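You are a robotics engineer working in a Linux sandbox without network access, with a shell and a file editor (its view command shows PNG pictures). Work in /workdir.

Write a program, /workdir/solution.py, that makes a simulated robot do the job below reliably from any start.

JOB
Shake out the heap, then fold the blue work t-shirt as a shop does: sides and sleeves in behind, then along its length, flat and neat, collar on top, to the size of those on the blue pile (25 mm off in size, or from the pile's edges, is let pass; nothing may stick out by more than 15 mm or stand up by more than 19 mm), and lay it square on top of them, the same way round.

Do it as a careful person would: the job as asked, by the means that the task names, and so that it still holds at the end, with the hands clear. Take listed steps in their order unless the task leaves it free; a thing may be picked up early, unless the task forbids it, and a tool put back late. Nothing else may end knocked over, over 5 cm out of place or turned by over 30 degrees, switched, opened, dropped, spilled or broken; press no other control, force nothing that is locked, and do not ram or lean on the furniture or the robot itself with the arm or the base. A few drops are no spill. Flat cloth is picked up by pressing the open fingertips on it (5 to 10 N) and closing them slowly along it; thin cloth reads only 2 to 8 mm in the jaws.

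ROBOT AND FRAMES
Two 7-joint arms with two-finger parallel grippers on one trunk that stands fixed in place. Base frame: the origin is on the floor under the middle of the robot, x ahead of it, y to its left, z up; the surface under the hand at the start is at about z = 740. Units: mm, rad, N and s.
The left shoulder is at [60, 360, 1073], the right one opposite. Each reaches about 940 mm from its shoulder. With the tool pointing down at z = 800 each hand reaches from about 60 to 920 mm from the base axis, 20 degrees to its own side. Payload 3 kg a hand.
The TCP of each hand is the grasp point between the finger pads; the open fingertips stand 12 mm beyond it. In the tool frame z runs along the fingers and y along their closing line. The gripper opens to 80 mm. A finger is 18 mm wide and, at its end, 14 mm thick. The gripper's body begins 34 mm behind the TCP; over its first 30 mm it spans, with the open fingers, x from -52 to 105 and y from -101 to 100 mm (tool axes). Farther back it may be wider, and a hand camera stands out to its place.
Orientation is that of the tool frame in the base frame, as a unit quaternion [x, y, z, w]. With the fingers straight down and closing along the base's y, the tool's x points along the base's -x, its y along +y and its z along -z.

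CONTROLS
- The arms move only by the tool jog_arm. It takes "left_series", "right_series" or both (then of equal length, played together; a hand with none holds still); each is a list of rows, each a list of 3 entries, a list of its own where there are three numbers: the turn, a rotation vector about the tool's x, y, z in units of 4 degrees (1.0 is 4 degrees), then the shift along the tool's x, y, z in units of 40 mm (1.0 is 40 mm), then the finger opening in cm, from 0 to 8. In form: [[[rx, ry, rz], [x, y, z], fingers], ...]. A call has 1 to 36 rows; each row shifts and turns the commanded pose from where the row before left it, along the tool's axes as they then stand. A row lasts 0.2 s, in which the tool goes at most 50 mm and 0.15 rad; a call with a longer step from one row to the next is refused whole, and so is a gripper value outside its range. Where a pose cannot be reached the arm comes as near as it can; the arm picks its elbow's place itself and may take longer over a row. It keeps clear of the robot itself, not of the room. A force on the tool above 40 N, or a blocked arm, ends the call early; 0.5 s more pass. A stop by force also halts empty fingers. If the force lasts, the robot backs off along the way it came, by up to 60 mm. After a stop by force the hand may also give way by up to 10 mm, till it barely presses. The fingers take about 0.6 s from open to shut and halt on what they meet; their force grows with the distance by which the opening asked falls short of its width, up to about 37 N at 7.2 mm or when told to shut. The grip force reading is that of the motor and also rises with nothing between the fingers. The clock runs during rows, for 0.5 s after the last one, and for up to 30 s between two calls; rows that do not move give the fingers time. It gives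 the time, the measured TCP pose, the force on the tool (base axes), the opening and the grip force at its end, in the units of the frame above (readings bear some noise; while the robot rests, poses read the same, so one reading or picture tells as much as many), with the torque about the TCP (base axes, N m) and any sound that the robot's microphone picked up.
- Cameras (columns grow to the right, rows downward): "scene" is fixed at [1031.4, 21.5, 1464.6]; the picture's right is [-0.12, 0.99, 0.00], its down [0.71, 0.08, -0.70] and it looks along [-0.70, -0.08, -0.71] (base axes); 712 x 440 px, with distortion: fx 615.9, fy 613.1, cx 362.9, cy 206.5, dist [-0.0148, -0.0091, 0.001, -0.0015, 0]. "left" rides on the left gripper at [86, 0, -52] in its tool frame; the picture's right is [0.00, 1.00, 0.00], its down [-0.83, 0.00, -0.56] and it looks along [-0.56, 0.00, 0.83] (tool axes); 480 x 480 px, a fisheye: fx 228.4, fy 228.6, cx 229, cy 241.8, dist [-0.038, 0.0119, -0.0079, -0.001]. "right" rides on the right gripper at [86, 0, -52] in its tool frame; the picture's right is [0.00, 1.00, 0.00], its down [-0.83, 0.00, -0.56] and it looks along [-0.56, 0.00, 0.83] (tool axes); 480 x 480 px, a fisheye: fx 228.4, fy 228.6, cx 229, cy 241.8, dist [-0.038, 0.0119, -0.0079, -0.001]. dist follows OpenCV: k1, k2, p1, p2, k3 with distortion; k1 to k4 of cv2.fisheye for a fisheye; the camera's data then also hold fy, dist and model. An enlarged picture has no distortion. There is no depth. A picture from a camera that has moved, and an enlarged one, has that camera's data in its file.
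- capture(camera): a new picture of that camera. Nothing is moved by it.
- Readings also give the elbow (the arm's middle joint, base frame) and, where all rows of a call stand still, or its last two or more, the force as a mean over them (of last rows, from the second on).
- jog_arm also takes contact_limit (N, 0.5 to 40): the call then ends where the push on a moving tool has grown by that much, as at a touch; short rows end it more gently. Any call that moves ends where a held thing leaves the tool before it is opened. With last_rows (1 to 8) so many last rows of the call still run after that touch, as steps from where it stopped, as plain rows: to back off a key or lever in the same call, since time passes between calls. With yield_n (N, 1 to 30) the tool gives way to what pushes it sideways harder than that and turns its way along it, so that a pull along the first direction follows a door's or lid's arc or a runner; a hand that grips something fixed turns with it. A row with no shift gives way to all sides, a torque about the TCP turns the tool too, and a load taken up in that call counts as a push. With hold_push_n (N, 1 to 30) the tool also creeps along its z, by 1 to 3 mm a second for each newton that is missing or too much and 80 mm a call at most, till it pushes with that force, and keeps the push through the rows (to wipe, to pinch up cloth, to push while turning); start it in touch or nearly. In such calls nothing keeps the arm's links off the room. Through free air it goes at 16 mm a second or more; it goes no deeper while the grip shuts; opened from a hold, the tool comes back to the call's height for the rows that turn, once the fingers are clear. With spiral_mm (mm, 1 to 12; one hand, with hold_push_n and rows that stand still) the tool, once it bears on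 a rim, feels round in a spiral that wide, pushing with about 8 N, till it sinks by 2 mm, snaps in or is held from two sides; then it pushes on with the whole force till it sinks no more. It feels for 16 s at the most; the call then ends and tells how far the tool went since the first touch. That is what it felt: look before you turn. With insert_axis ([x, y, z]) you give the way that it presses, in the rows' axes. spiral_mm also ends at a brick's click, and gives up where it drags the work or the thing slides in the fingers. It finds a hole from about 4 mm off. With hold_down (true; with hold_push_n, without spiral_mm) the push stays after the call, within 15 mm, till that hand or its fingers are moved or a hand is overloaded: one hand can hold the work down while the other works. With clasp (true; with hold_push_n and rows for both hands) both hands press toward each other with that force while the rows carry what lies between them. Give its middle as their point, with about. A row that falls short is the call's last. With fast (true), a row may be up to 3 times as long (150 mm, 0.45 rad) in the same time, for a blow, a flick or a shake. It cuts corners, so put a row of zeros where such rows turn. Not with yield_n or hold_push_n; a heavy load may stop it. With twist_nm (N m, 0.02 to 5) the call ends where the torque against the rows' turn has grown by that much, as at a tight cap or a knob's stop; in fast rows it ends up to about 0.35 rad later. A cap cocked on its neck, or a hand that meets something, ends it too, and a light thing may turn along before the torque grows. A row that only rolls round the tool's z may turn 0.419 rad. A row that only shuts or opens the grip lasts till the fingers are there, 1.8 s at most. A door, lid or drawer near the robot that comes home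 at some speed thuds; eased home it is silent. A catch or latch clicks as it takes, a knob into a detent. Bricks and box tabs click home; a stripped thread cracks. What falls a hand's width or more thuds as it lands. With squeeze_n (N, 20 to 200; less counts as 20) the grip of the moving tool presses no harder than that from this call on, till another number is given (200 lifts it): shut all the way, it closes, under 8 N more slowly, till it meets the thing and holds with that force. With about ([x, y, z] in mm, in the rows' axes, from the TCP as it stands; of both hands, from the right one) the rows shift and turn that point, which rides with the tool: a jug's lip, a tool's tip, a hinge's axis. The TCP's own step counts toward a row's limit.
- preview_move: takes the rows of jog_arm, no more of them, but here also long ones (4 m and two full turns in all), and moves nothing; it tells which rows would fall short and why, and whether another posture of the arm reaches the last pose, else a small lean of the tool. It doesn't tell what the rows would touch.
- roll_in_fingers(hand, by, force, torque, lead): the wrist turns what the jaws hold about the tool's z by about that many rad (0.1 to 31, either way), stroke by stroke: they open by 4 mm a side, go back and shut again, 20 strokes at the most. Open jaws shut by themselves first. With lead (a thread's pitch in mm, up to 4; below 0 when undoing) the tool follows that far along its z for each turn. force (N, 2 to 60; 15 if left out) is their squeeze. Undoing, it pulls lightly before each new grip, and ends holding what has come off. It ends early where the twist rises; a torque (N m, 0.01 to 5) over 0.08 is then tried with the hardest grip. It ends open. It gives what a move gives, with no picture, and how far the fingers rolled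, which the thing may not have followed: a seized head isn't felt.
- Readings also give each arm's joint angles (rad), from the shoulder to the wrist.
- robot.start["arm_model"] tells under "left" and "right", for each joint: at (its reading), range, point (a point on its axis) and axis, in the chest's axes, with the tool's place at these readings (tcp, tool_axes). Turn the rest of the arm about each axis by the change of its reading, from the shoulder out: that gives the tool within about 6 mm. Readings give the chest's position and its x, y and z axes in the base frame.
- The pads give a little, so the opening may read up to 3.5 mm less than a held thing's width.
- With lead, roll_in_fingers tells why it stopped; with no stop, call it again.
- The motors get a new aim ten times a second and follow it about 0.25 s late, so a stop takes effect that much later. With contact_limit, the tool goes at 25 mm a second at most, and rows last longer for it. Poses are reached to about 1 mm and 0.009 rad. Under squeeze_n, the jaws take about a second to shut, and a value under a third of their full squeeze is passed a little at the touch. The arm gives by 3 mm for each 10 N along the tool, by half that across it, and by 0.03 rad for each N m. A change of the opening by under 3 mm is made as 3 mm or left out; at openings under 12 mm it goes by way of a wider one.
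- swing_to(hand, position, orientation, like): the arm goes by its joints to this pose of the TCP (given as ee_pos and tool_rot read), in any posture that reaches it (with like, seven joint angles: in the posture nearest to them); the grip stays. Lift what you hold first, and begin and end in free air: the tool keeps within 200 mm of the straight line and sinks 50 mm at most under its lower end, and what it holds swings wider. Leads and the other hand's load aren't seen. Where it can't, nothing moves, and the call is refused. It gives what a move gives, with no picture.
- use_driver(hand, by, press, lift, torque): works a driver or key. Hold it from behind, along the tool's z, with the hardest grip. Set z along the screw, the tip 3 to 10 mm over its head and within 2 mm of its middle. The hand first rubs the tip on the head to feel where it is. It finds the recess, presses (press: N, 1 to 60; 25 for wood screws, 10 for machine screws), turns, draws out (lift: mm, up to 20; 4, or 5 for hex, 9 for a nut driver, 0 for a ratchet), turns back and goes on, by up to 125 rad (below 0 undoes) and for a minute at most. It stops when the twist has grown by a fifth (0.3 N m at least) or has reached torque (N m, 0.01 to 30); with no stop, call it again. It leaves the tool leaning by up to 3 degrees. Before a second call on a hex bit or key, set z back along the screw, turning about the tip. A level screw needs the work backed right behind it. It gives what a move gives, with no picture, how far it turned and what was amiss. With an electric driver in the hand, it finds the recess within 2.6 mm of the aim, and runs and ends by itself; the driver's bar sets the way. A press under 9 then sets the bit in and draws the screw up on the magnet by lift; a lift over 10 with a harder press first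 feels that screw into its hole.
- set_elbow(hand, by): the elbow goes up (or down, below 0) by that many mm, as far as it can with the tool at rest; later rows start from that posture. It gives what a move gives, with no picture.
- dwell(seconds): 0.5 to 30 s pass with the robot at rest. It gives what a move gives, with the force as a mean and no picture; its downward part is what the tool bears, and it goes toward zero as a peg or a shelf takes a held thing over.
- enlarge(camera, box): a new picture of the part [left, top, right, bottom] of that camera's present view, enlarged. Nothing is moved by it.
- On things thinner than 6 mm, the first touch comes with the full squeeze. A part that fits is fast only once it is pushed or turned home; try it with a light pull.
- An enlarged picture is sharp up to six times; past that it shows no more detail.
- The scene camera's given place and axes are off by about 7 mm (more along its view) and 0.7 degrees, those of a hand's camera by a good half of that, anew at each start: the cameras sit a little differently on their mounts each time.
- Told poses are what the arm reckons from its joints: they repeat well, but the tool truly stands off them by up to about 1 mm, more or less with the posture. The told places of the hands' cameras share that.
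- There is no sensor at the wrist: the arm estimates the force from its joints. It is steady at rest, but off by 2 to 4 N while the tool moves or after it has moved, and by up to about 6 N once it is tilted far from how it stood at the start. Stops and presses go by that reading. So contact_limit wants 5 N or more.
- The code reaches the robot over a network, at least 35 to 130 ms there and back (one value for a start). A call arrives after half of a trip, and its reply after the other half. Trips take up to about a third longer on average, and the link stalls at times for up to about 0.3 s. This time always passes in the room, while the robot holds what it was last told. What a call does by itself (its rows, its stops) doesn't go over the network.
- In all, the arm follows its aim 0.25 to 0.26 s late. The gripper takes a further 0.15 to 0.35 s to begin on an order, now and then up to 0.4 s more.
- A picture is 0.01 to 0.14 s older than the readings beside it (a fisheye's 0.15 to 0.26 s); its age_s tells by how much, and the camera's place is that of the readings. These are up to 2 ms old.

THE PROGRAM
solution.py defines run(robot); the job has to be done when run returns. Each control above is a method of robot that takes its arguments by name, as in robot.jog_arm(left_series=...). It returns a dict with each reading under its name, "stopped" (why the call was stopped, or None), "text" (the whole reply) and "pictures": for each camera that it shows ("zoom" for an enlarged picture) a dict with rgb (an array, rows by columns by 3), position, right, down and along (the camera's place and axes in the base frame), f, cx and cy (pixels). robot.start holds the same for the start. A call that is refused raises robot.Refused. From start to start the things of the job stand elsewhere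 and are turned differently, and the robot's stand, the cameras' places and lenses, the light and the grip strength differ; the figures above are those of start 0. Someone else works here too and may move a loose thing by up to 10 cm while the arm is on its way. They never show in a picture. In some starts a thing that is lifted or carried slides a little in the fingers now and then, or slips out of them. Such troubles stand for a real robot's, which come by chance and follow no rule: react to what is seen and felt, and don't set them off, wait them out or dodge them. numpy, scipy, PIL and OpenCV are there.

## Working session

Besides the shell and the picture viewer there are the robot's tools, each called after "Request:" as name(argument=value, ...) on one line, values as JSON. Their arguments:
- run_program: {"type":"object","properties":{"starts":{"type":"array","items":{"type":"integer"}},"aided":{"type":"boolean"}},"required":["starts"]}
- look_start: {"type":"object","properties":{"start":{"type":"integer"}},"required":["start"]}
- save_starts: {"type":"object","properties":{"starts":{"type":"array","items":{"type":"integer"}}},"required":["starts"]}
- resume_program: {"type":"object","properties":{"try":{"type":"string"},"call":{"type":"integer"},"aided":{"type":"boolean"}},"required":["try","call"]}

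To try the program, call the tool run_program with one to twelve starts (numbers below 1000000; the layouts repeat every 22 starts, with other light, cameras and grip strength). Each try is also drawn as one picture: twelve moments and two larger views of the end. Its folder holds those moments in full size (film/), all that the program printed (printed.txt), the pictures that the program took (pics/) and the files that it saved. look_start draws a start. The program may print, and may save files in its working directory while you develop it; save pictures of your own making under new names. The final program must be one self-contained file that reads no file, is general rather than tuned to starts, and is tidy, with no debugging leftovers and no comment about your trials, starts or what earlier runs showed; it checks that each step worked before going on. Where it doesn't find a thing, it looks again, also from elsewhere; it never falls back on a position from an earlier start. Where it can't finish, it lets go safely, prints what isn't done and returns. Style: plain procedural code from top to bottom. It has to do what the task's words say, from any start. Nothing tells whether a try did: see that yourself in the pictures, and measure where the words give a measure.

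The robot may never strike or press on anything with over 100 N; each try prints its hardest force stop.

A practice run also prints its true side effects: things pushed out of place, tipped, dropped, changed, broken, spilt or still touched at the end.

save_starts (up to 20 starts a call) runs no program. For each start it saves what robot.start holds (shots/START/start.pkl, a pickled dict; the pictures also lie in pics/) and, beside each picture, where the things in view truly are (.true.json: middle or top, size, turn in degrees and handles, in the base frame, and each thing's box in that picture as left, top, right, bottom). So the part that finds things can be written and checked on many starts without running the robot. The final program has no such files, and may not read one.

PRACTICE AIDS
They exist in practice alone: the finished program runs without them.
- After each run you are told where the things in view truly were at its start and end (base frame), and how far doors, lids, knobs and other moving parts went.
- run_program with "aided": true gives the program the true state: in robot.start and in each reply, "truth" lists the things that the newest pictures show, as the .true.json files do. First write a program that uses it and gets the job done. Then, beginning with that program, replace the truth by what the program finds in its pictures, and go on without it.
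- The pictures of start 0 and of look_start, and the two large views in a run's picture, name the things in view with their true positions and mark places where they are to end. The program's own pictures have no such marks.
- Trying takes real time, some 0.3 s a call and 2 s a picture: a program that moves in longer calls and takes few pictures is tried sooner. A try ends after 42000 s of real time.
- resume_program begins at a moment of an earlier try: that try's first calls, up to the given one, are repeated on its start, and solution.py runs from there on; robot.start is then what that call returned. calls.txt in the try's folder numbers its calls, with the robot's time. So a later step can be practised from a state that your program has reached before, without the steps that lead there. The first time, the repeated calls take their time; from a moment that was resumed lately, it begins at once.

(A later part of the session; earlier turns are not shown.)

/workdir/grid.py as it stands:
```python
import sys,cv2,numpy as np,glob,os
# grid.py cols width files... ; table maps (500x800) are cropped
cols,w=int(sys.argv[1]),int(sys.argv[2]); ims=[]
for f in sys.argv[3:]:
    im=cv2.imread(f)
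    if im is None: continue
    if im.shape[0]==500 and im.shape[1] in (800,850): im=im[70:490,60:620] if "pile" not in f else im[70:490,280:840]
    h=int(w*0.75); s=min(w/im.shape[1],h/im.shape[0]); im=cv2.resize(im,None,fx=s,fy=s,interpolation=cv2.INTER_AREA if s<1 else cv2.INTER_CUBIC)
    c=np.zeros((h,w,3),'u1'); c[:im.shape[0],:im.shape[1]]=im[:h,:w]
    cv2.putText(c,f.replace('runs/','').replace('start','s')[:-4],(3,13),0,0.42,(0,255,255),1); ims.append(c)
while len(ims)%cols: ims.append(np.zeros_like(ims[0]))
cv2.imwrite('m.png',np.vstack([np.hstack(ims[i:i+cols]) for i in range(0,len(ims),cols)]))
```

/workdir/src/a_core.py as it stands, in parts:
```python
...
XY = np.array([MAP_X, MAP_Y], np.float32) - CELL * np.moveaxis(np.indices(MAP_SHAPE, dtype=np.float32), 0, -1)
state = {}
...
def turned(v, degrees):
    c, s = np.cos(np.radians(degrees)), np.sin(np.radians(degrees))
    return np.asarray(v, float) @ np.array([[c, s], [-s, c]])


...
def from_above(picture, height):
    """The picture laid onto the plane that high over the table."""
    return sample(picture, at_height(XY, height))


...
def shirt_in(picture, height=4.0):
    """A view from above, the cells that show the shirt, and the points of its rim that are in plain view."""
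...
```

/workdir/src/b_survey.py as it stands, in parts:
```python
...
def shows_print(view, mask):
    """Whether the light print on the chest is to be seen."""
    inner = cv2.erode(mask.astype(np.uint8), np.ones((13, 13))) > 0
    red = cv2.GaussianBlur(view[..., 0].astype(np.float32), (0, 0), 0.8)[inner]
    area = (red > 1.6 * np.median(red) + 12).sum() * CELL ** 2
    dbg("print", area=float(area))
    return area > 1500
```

View /workdir/m.png

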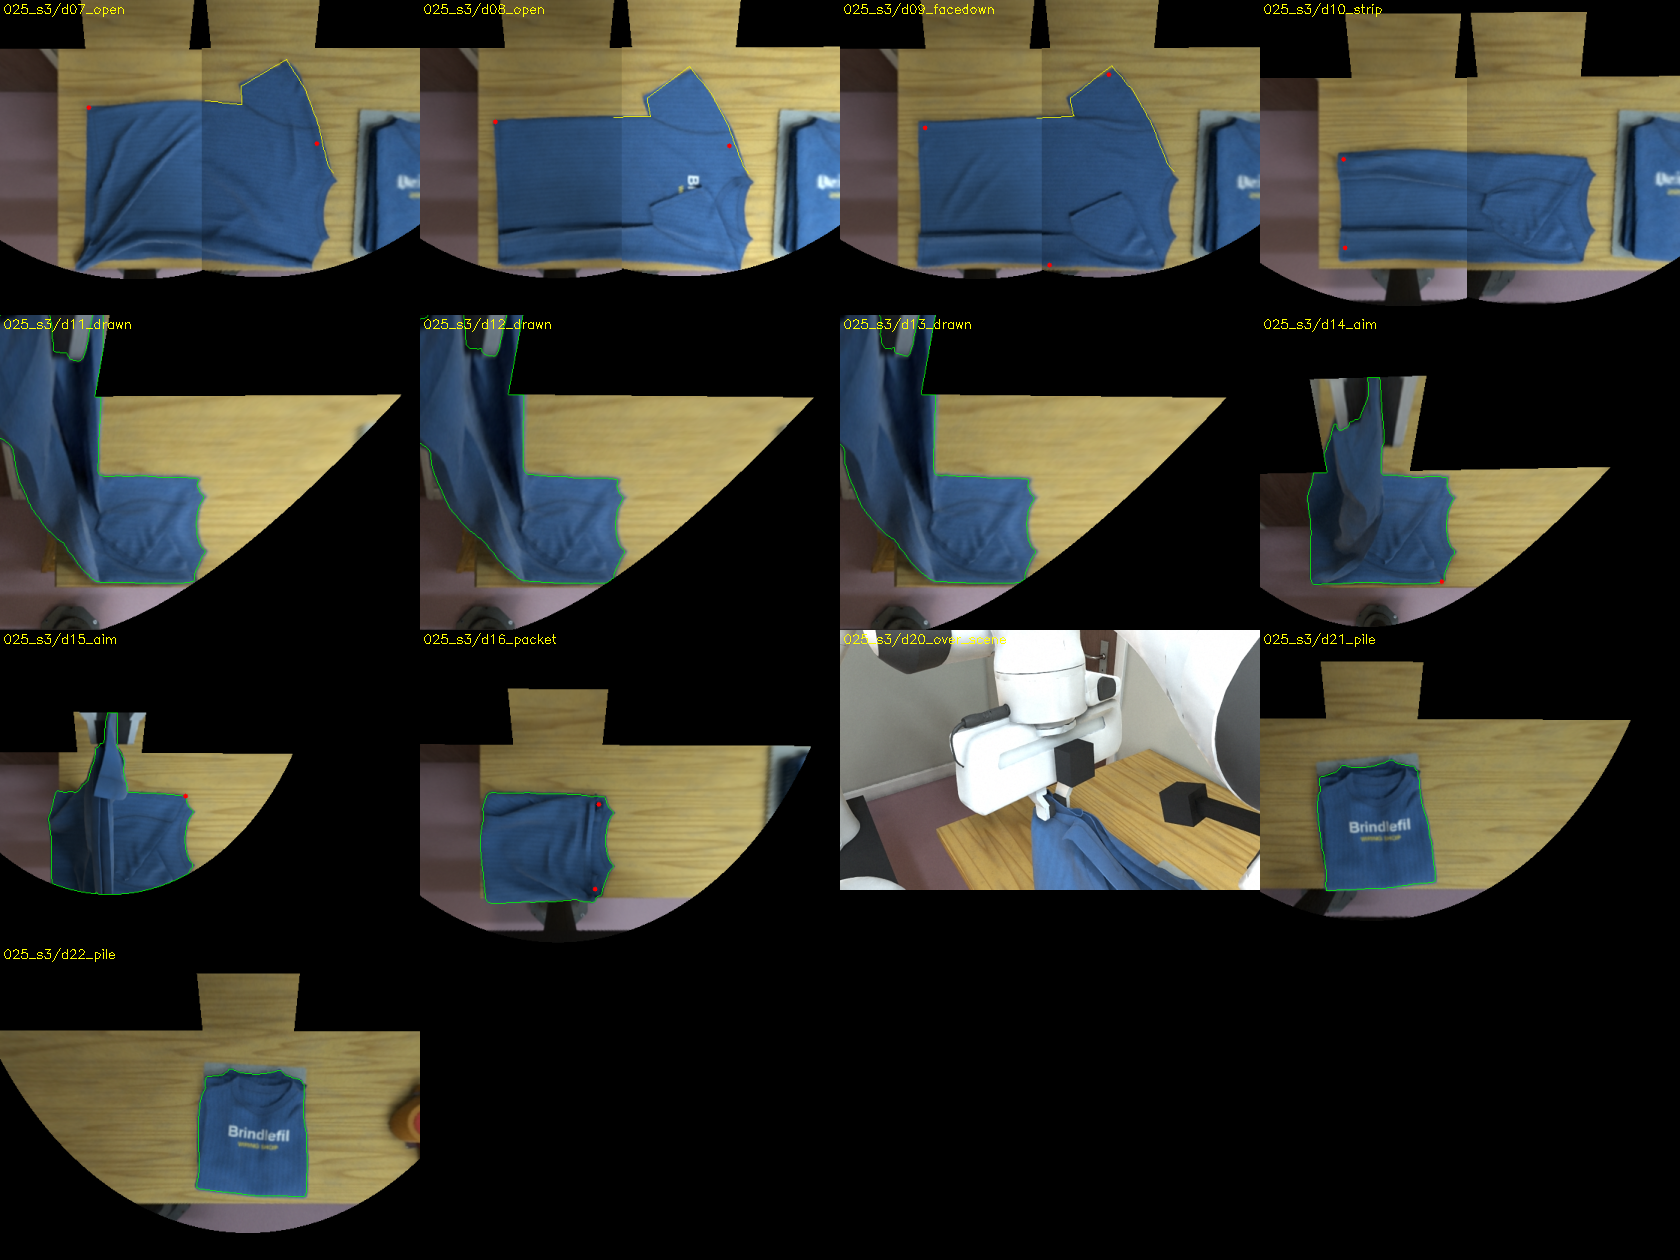

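```bash
cd /workdir && for d in runs/010_* runs/011_*; do echo "== $d"; grep -E "^\[(third|laid)|span" $d/log.txt | grep -v jog | sed -E 's/ wall=[0-9]+//' | cut -c1-200 | awk '/^   span/{last=$0;next} {if(last)print last; last=""; print}' | head -3; done; python3 grid.py 6 280 $(for d in runs/010_* runs/011_*; do ls $d/d*_third.png | head -1; ls $d/d*_faceup.png | head -1; done)
```

```text
== runs/010_start0
== runs/010_start1
== runs/010_start3
== runs/010_start4
== runs/010_start5
== runs/010_start8
== runs/011_start0
== runs/011_start1
== runs/011_start2
[third] t=47.5 fit=[1045.0, -345.6, 134.9] miss=4.2 own [[732, -393, 975], [621, -166, 742], [763, 235, 754], [434, -198, 741]] neck [595, 142, 742] top 989.0 open 0.45
   span 571 pull 3.2
[laid] t=70.1 own [[358, -448, 789], [710, -433, 742], [856, 107, 747], [469, 23, 748]] neck [488, 199, 742] top 802.0 open 0.77
== runs/011_start3
[third] t=42.3 fit=[1002.8, -324.5, 132.9] miss=4.8 own [[712, -382, 971], [600, -153, 741], [773, 264, 712], [415, -166, 741]] neck [572, 172, 742] top 990.0 open 0.46
   span 585 pull 3.7
[laid] t=66.8 own [[313, -456, 785], [732, -408, 742], [821, 145, 747], [462, 64, 750]] neck [446, 213, 742] top 797.0 open 0.81
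== runs/011_start5
[third] t=52.5 fit=[998.6, -308.3, 134.7] miss=7.7 own [[711, -369, 957], [581, -146, 741], [800, 228, 743], [418, -168, 741]] neck [562, 171, 742] top 987.0 open 0.44
   span 599 pull 1.7
[laid] t=76.2 own [[307, -472, 771], [738, -436, 742], [830, 116, 749], [457, 38, 741]] neck [461, 200, 742] top 797.0 open 0.83
== runs/011_start6ls: cannot access 'runs/010_start0/d*_third.png': No such file or directory
ls: cannot access 'runs/010_start0/d*_faceup.png': No such file or directory
ls: cannot access 'runs/010_start1/d*_third.png': No such file or directory
ls: cannot access 'runs/010_start1/d*_faceup.png': No such file or directory
ls: cannot access 'runs/010_start3/d*_third.png': No such file or directory
ls: cannot access 'runs/010_start3/d*_faceup.png': No such file or directory
ls: cannot access 'runs/010_start4/d*_third.png': No such file or directory
ls: cannot access 'runs/010_start4/d*_faceup.png': No such file or directory
ls: cannot access 'runs/010_start5/d*_third.png': No such file or directory
ls: cannot access 'runs/010_start5/d*_faceup.png': No such file or directory
ls: cannot access 'runs/010_start8/d*_third.png': No such file or directory
ls: cannot access 'runs/010_start8/d*_faceup.png': No such file or directory
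ls: cannot access 'runs/011_start0/d*_third.png': No such file or directory
ls: cannot access 'runs/011_start0/d*_faceup.png': No such file or directory
ls: cannot access 'runs/011_start1/d*_third.png': No such file or directory
ls: cannot access 'runs/011_start1/d*_faceup.png': No such file or directory
ls: cannot access 'runs/011_start6/d*_third.png': No such file or directory
ls: cannot access 'runs/011_start6/d*_faceup.png': No such file or directory
```

View /workdir/m.png

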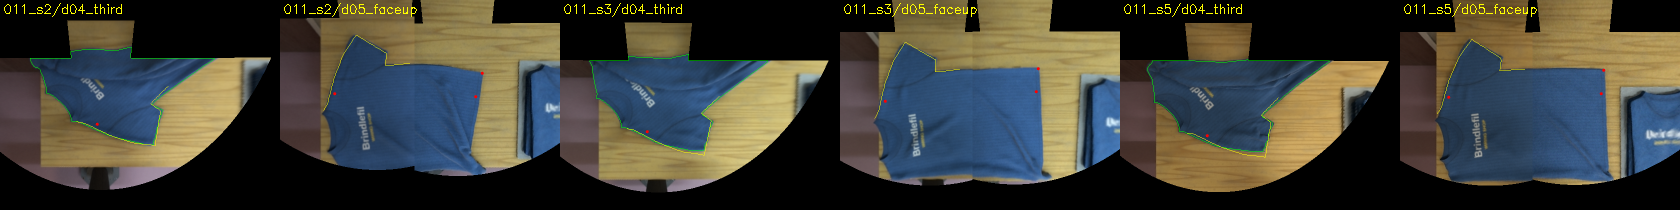

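```bash
cd /workdir && cat > t6.py <<'E'
import pickle,sys,cv2,numpy as np
ims=[]
for f in sys.argv[1:]:
    P,c,t=pickle.load(open(f,'rb'))
    for i in (0,2,3,4):
        im=P[i]['rgb'][20:400,50:430,::-1].astype('f4'); im=np.clip(im*1.5,0,255).astype('u1')
        ims.append(cv2.resize(im,None,fx=2,fy=2,interpolation=cv2.INTER_CUBIC)[::-1,::-1] if 0 else cv2.resize(im,None,fx=2,fy=2,interpolation=cv2.INTER_CUBIC))
cv2.imwrite('m.png',np.vstack([np.hstack(ims[i:i+2]) for i in range(0,len(ims),2)]))
E
python3 t6.py runs/025_start3/views_pile.pkl; grep -E "^[0-9]+" runs/025_start3/calls.txt | sed -n '95,125p' | cut -c1-120
```

```text
95 215.7 s capture
96 217.1 s jog_arm
97 217.2 s capture
98 218.7 s jog_arm
99 220.3 s jog_arm
100 220.3 s capture
101 222.3 s jog_arm
102 222.3 s capture
103 224.3 s jog_arm
104 225.8 s jog_arm
105 226.9 s jog_arm
106 231.9 s jog_arm
107 233.1 s jog_arm
108 235.5 s jog_arm
109 235.5 s capture
110 237.9 s jog_arm
111 247.1 s jog_arm
112 253.2 s jog_arm
113 253.3 s capture
114 258.1 s jog_arm
115 260.9 s jog_arm
116 262.2 s jog_arm
117 264.7 s jog_arm
118 266.9 s jog_arm
119 266.9 s capture
120 268.1 s jog_arm
121 268.2 s capture
122 269.5 s jog_arm
123 269.5 s capture
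124 270.9 s jog_arm
125 271.0 s capture
```

View /workdir/m.png

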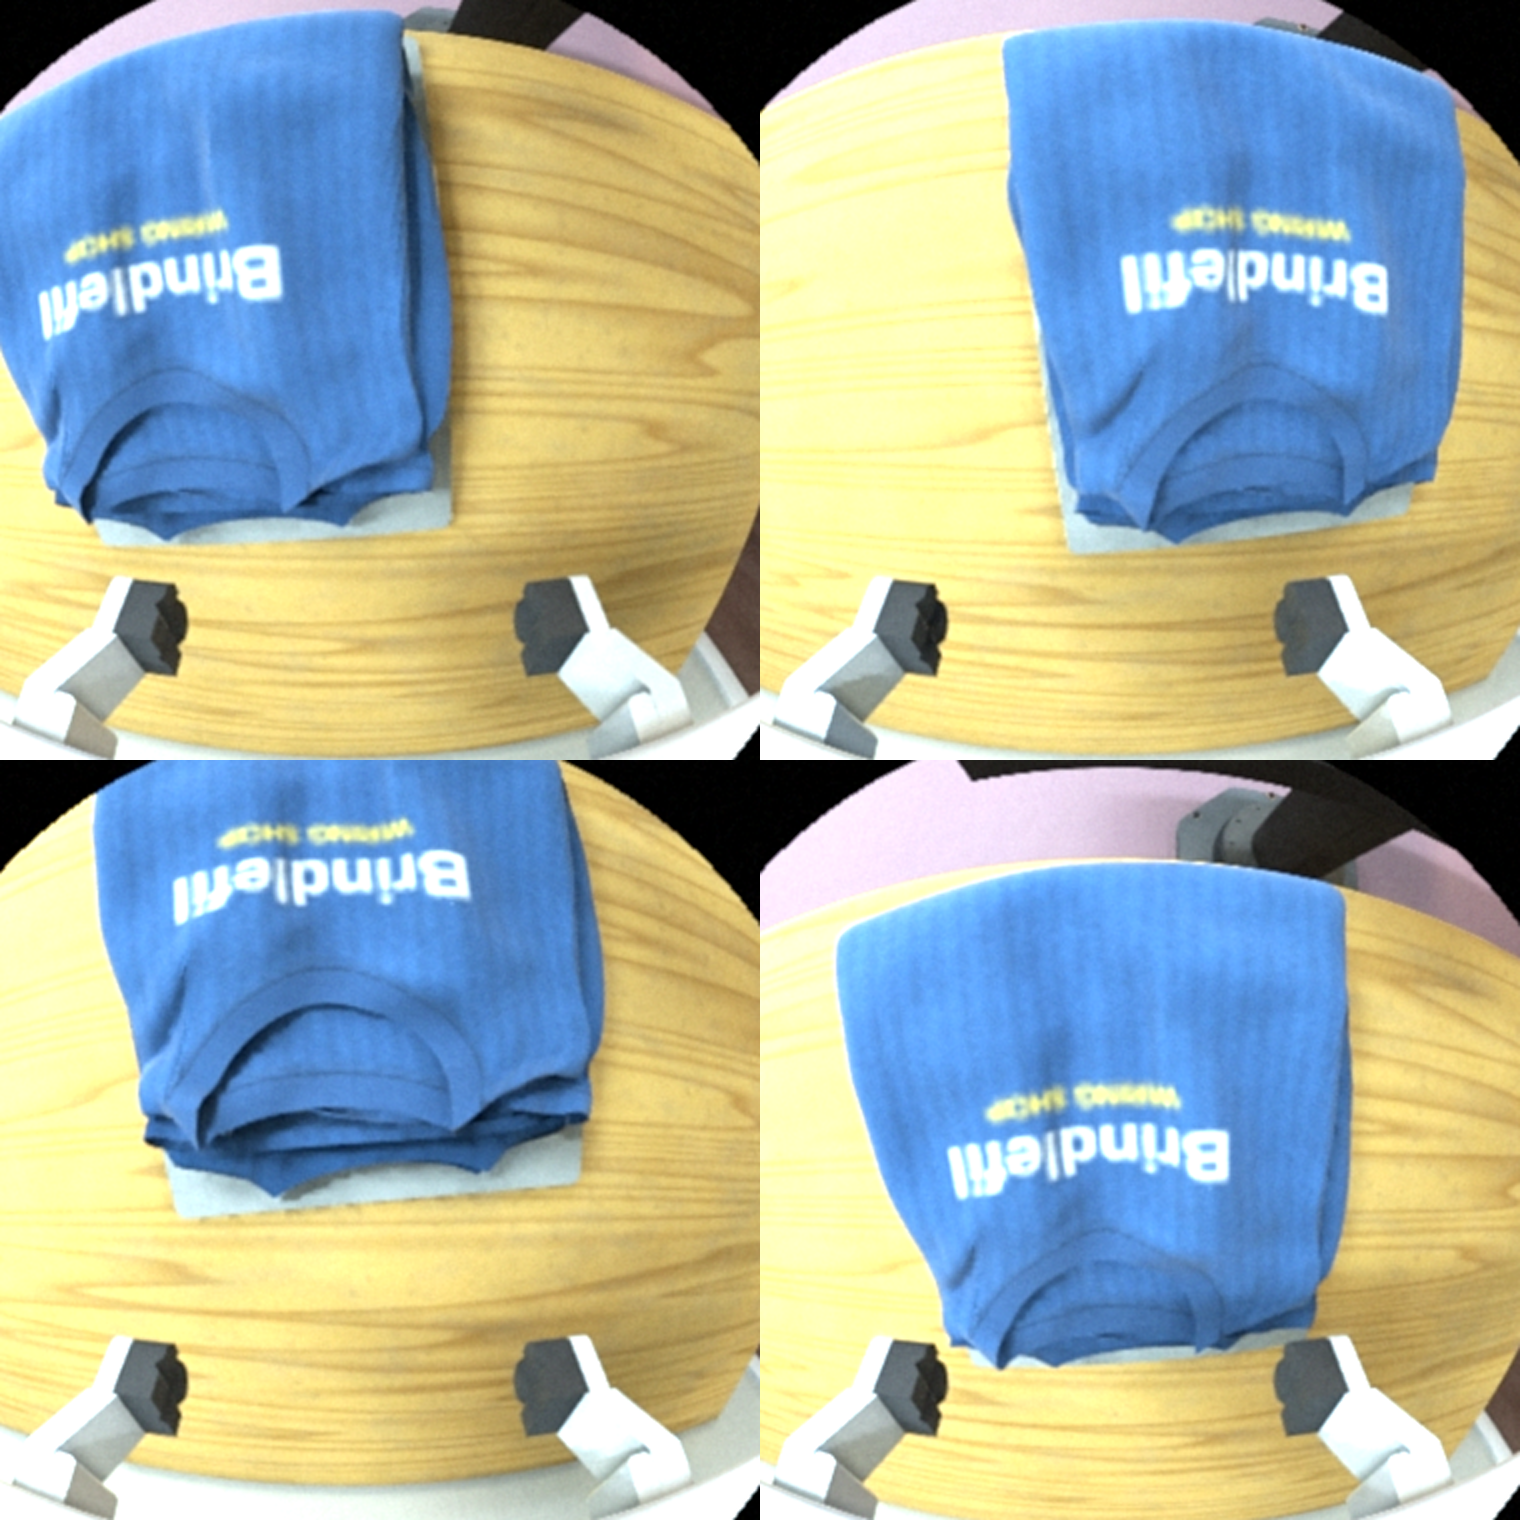

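```bash
cd /workdir && python3 -c "
import pickle
for f in ('views_packet','views_pile'):
    P,c,t=pickle.load(open('runs/025_start3/%s.pkl'%f,'rb'))
    for x in t: print(x)
"; ls runs/025_start3/pics | tail -30; cat runs/016_start3/log.txt | grep -E "^\[" | sed -E 's/ wall=[0-9]+//' | cut -c1-250; tail -60 runs/016_start3/solution.py
```

```text
{'name': 'blue work t-shirt', 'centre': [434.0, 56.0, 752.0], 'corners': [[295.0, 207.0, 744.0], [299.0, -105.0, 751.0], [570.0, -117.0, 752.0], [582.0, 186.0, 756.0]], 'top_z': 793.0, 'own_corners': [[360.0, -95.0, 752.0], [511.0, -103.0, 751.0], [362.0, 18.0, 751.0], [472.0, -13.0, 745.0]], 'lies_open': 0.29, 'neck': [454.0, -121.0, 742.0]}
{'name': 'folded blue t-shirt', 'centre': [509.0, -727.0, 777.0], 'size': [286.0, 372.0, 20.0], 'yaw': -92.0, 'tilt': 0, 'foot_top_z': [768.0, 787.0]}
{'name': 'folded blue t-shirt', 'centre': [526.0, -726.0, 757.0], 'size': [286.0, 372.0, 20.0], 'yaw': -94.0, 'tilt': 0, 'foot_top_z': [744.0, 770.0]}
{'name': 'shirt board', 'centre': [516.0, -724.0, 744.0], 'size': [320.0, 390.0, 8.0], 'yaw': -93.0, 'tilt': 0, 'foot_top_z': [740.0, 748.0]}
{'name': 'blue work t-shirt', 'centre': [466.0, -368.0, 802.0], 'corners': [[327.0, -231.0, 812.0], [341.0, -524.0, 807.0], [640.0, -487.0, 804.0], [629.0, -210.0, 792.0]], 'top_z': 836.0, 'own_corners': [[618.0, -283.0, 804.0], [621.0, -416.0, 808.0], [444.0, -366.0, 792.0], [503.0, -359.0, 793.0]], 'lies_open': 0.28, 'neck': [622.0, -371.0, 802.0]}
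{'name': 'folded blue t-shirt', 'centre': [502.0, -361.0, 777.0], 'size': [286.0, 372.0, 20.0], 'yaw': -84.0, 'tilt': 0, 'foot_top_z': [768.0, 787.0]}
{'name': 'folded blue t-shirt', 'centre': [516.0, -349.0, 757.0], 'size': [286.0, 372.0, 20.0], 'yaw': -86.0, 'tilt': 0, 'foot_top_z': [744.0, 770.0]}
{'name': 'shirt board', 'centre': [508.0, -356.0, 744.0], 'size': [320.0, 390.0, 8.0], 'yaw': -85.0, 'tilt': 0, 'foot_top_z': [740.0, 748.0]}
112_left.json
112_left.png
114_left.json
114_left.png
117_left.json
117_left.png
119_left.json
119_left.png
122_right.json
122_right.png
124_right.json
124_right.png
132_right.json
132_right.png
137_scene.json
137_scene.png
144_right.json
144_right.png
146_right.json
146_right.png
148_right.json
148_right.png
150_right.json
150_right.png
152_right.json
152_right.png
154_right.json
154_right.png
164_right.json
164_right.png
[([533.0, -288.0, 777.0], -92.0), ([550.0, -288.0, 757.0], -94.0)] [([540.0, -284.0, 744.0], -93.0)]
[pinched] t=178.1 own [[705, 107, 753], [696, 13, 757], [529, 47, 745], [548, 157, 753]] neck [690, 78, 779] top 800.0 open 0.23
[hang] t=181.5 own [[447, 94, 1134], [441, 10, 1141], [410, 44, 983], [415, 153, 992]] neck [427, 78, 1161] top 1179.0 open 0.07
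[over] t=184.4 own [[385, -234, 1132], [378, -318, 1140], [346, -284, 982], [352, -174, 987]] neck [365, -250, 1159] top 1179.0 open 0.07
[down] t=189.9 own [[701, -236, 819], [690, -326, 814], [534, -292, 796], [548, -182, 804]] neck [681, -257, 840] top 856.0 open 0.21
[([534.0, -288.0, 777.0], -92.0), ([550.0, -288.0, 757.0], -94.0)] [([540.0, -284.0, 744.0], -93.0)]
[end] t=211.7 own [[730, -399, 773], [695, -461, 791], [533, -398, 792], [569, -289, 802]] neck [716, -411, 797] top 831.0 open 0.24
    dbg(tag)
    move(500, rest=1, right=(c[0]-40, c[1]+230, 100, -60, 10))
    dbg_img(tag+"_side", capture("right")["rgb"])
def shut(hands, rows, push=8, rest=2):
    for attempt in range(3):
        series={}
        for h in hands:
            w0=state["goal"][h][5] if attempt==0 else max(width(h)-2,0)
            series[h+"_series"]=[[[0,0,0],[0,0,0],float(w)/10] for w in [w0]*2+list(np.linspace(w0,0,rows+1)[1:])+[0]*rest]
        state["reply"]=state["robot"].jog_arm(**series,hold_push_n=push)
        dbg_reply({h:[] for h in hands})
        for h in hands: take_up(h); state["goal"][h][5]=0
        if not state["reply"]["stopped"]: break
        rows=1
def pinch2(opening,height,rows=4,push=8,**spots):
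    move(500,**{h:[(*xy,height+70,yaw,0,opening,roll),(*xy,height+15)] for h,(xy,yaw,roll) in spots.items()})
    play(route(60,**{h:(*xy,height) for h,(xy,yaw,roll) in spots.items()}))
    shut(spots,rows,push); dbg("pinched")
def thing(name):
    return [(t["centre"],t["yaw"]) for t in state["reply"].get("truth",[]) if name in t["name"]]
def views(tag,hand,c,h=230,yaw=0):
    P=[]
    for dx,dy in ((60,110),(60,0),(60,-110),(150,0),(-10,0)):
        move(600,rest=2,**{hand:(c[0]+dx,c[1]+dy,h,yaw,-12,80,0)}); P.append(capture(hand))
    pickle.dump((P,c,state["reply"].get("truth")),open(f"views_{tag}.pkl","wb"))
def run(robot):
    resume_state(robot, near=286., left=228., pile_left=-561.)
    b=vec(516,-724); yaw=-3; out=turned([0,1],yaw)
    move(500, left=(500,200,300,0,0), right=[(*(b-195*out),150,90+yaw,10,80),(*(b-195*out),20)])
    move(60,right=(None,None,3))
    far=b+out*440
    move(150,rest=1,right=tuple(far-170*out))
    move(300,right=[tuple(far-195*out),(None,None,150)])
    look(300,right=far); log(thing("folded"),thing("board"))
    c=vec(*max(thing("folded"),key=lambda t:t[0][2])[0][:2]); yaw=max(thing("folded"),key=lambda t:t[0][2])[1]+90
    up=turned([1,0],yaw); side=turned([0,1],yaw)
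    spots={"left":vec(668,150),"right":vec(662,-58)}
    span=np.linalg.norm(spots["left"]-spots["right"])
    move(500,right=(620,-100,200,90,0),left=(620,180,200,-90,0))
    pinch2(64,8,push=10,left=(spots["left"],-90,-11),right=(spots["right"],90,11))
    def both(p,h,roll=0): return {"left":(*(p+side*span/2),h,yaw-90,0,0,-roll),"right":(*(p-side*span/2),h,yaw+90,0,0,roll)}
    def go(speed,rest,*st): move(speed,rest,**{h:[s[h] for s in st] for h in HANDS})
    m=(spots["left"]+spots["right"])/2; L=305
    go(200,1,both(m-[25,0],100),both(m-[110,0],230),both(m-[220,0],L+25),both(m-[250,0],L+85))
    watch("hang","scene")
    n=c-177*up
    go(200,2,both(n-5*up,L+85))
    watch("over","right")
    go(120,1,both(n,L+47),both(n+90*up,47+L-30),both(n+180*up,47+205),both(n+255*up,47+110,5),both(n+295*up,47+45,10),both(n+308*up,47+12,15))
    dbg("down")
    let_go(30,left=45*up,right=45*up)
    move(500,left=(500,250,330,0,0))
    views("pile","right",c,240)
    log(thing("folded"),thing("board"))
    yaw=-3
    move(500,right=[(*(far+215*out),170,90+yaw,-33,80),(*(far+200*out),20)])
    move(60,right=(None,None,6))
    move(150,rest=1,right=tuple(b+166*out))
    move(300,right=[tuple(b+200*out),(None,None,170)])
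    inspect_pile("end",vec(509,-727),-2)
```

```bash
cd /workdir && python3 - <<'E'
import cv2,numpy as np
ims=[]
for f,box in (("d09_facedown",(130,450,130,520)),("d10_strip",(200,450,130,520)),("d16_packet",(200,450,100,490)),("d19_pile",(200,450,250,640))):
    im=cv2.imread(f"runs/025_start3/{f}.png")[box[0]:box[1],box[2]:box[3]]
    im=cv2.resize(np.clip(im*1.4,0,255).astype('u1'),None,fx=2,fy=2,interpolation=cv2.INTER_CUBIC)
    c=np.zeros((640,780,3),'u1'); c[:im.shape[0],:im.shape[1]]=im; ims.append(c)
cv2.imwrite('m.png',np.vstack([np.hstack(ims[:2]),np.hstack(ims[2:])[:500]]))
E
python3 - <<'E'
import pickle,glob
exec(open('/workdir/src/a_core.py').read()); exec(open('/workdir/src/b_survey.py').read())
def dbg(*a,**k): print(a,k)
for n in (7,8,9):
    pics,st,t=pickle.load(open(f'/workdir/runs/025_start3/k{n:02d}.pkl','rb')); state.update(st)
    if len(pics)==2:
        v,m,r=shirt_in(pics['right']); shows_print(v,m)
for f in sorted(glob.glob('/workdir/runs/025_start*/k04.pkl')+glob.glob('/workdir/runs/025_start3/k1[3-6].pkl')):
    pics,st,t=pickle.load(open(f,'rb'))
    top=[x for x in t if 'folded' in x['name']]
    if not top or 'right' not in pics: continue
    top=max(top,key=lambda x:x['centre'][2]); c=np.array(top['centre'][:2]); yaw=top['yaw']+90
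    v,seen=from_above(pics['right'],47)
    loc=turned(XY-c,-yaw); inside=(np.abs(loc)<[140,115]).all(-1)
    red=v[...,0].astype(float); m=inside&(red>1.6*np.median(red[inside])+12)
    p=loc[m]; print(f[-22:],m.sum()*4,p.mean(0).round(1),np.percentile(p,[1,99],axis=0).round().tolist())
E
```

```text
('print',) {'area': 0.0}
('print',) {'area': 1156.0}
('print',) {'area': 0.0}
uns/025_start0/k04.pkl 6248 [11.   0.9] [[-18.0, -80.0], [35.0, 84.0]]
ns/025_start19/k04.pkl 6028 [10.8 -0.6] [[-18.0, -81.0], [35.0, 81.0]]
uns/025_start3/k04.pkl 6016 [10.7 -0.7] [[-18.0, -82.0], [34.0, 82.0]]
uns/025_start3/k13.pkl 5968 [10.8 -0.7] [[-18.0, -82.0], [35.0, 82.0]]
uns/025_start3/k14.pkl 6360 [10.1 -1.6] [[-19.0, -82.0], [34.0, 83.0]]
uns/025_start3/k15.pkl 5640 [-26.2 -17.9] [[-59.0, -103.0], [2.0, 67.0]]
uns/025_start3/k16.pkl 5388 [-25.3 -18.1] [[-58.0, -102.0], [4.0, 67.0]]
uns/025_start4/k04.pkl 5584 [ 9.8 -0.1] [[-18.0, -78.0], [33.0, 81.0]]
uns/025_start5/k04.pkl 5860 [11.3 -0.3] [[-17.0, -81.0], [35.0, 82.0]]
uns/025_start8/k04.pkl 6040 [12.3 -0.6] [[-16.0, -82.0], [36.0, 83.0]]
```

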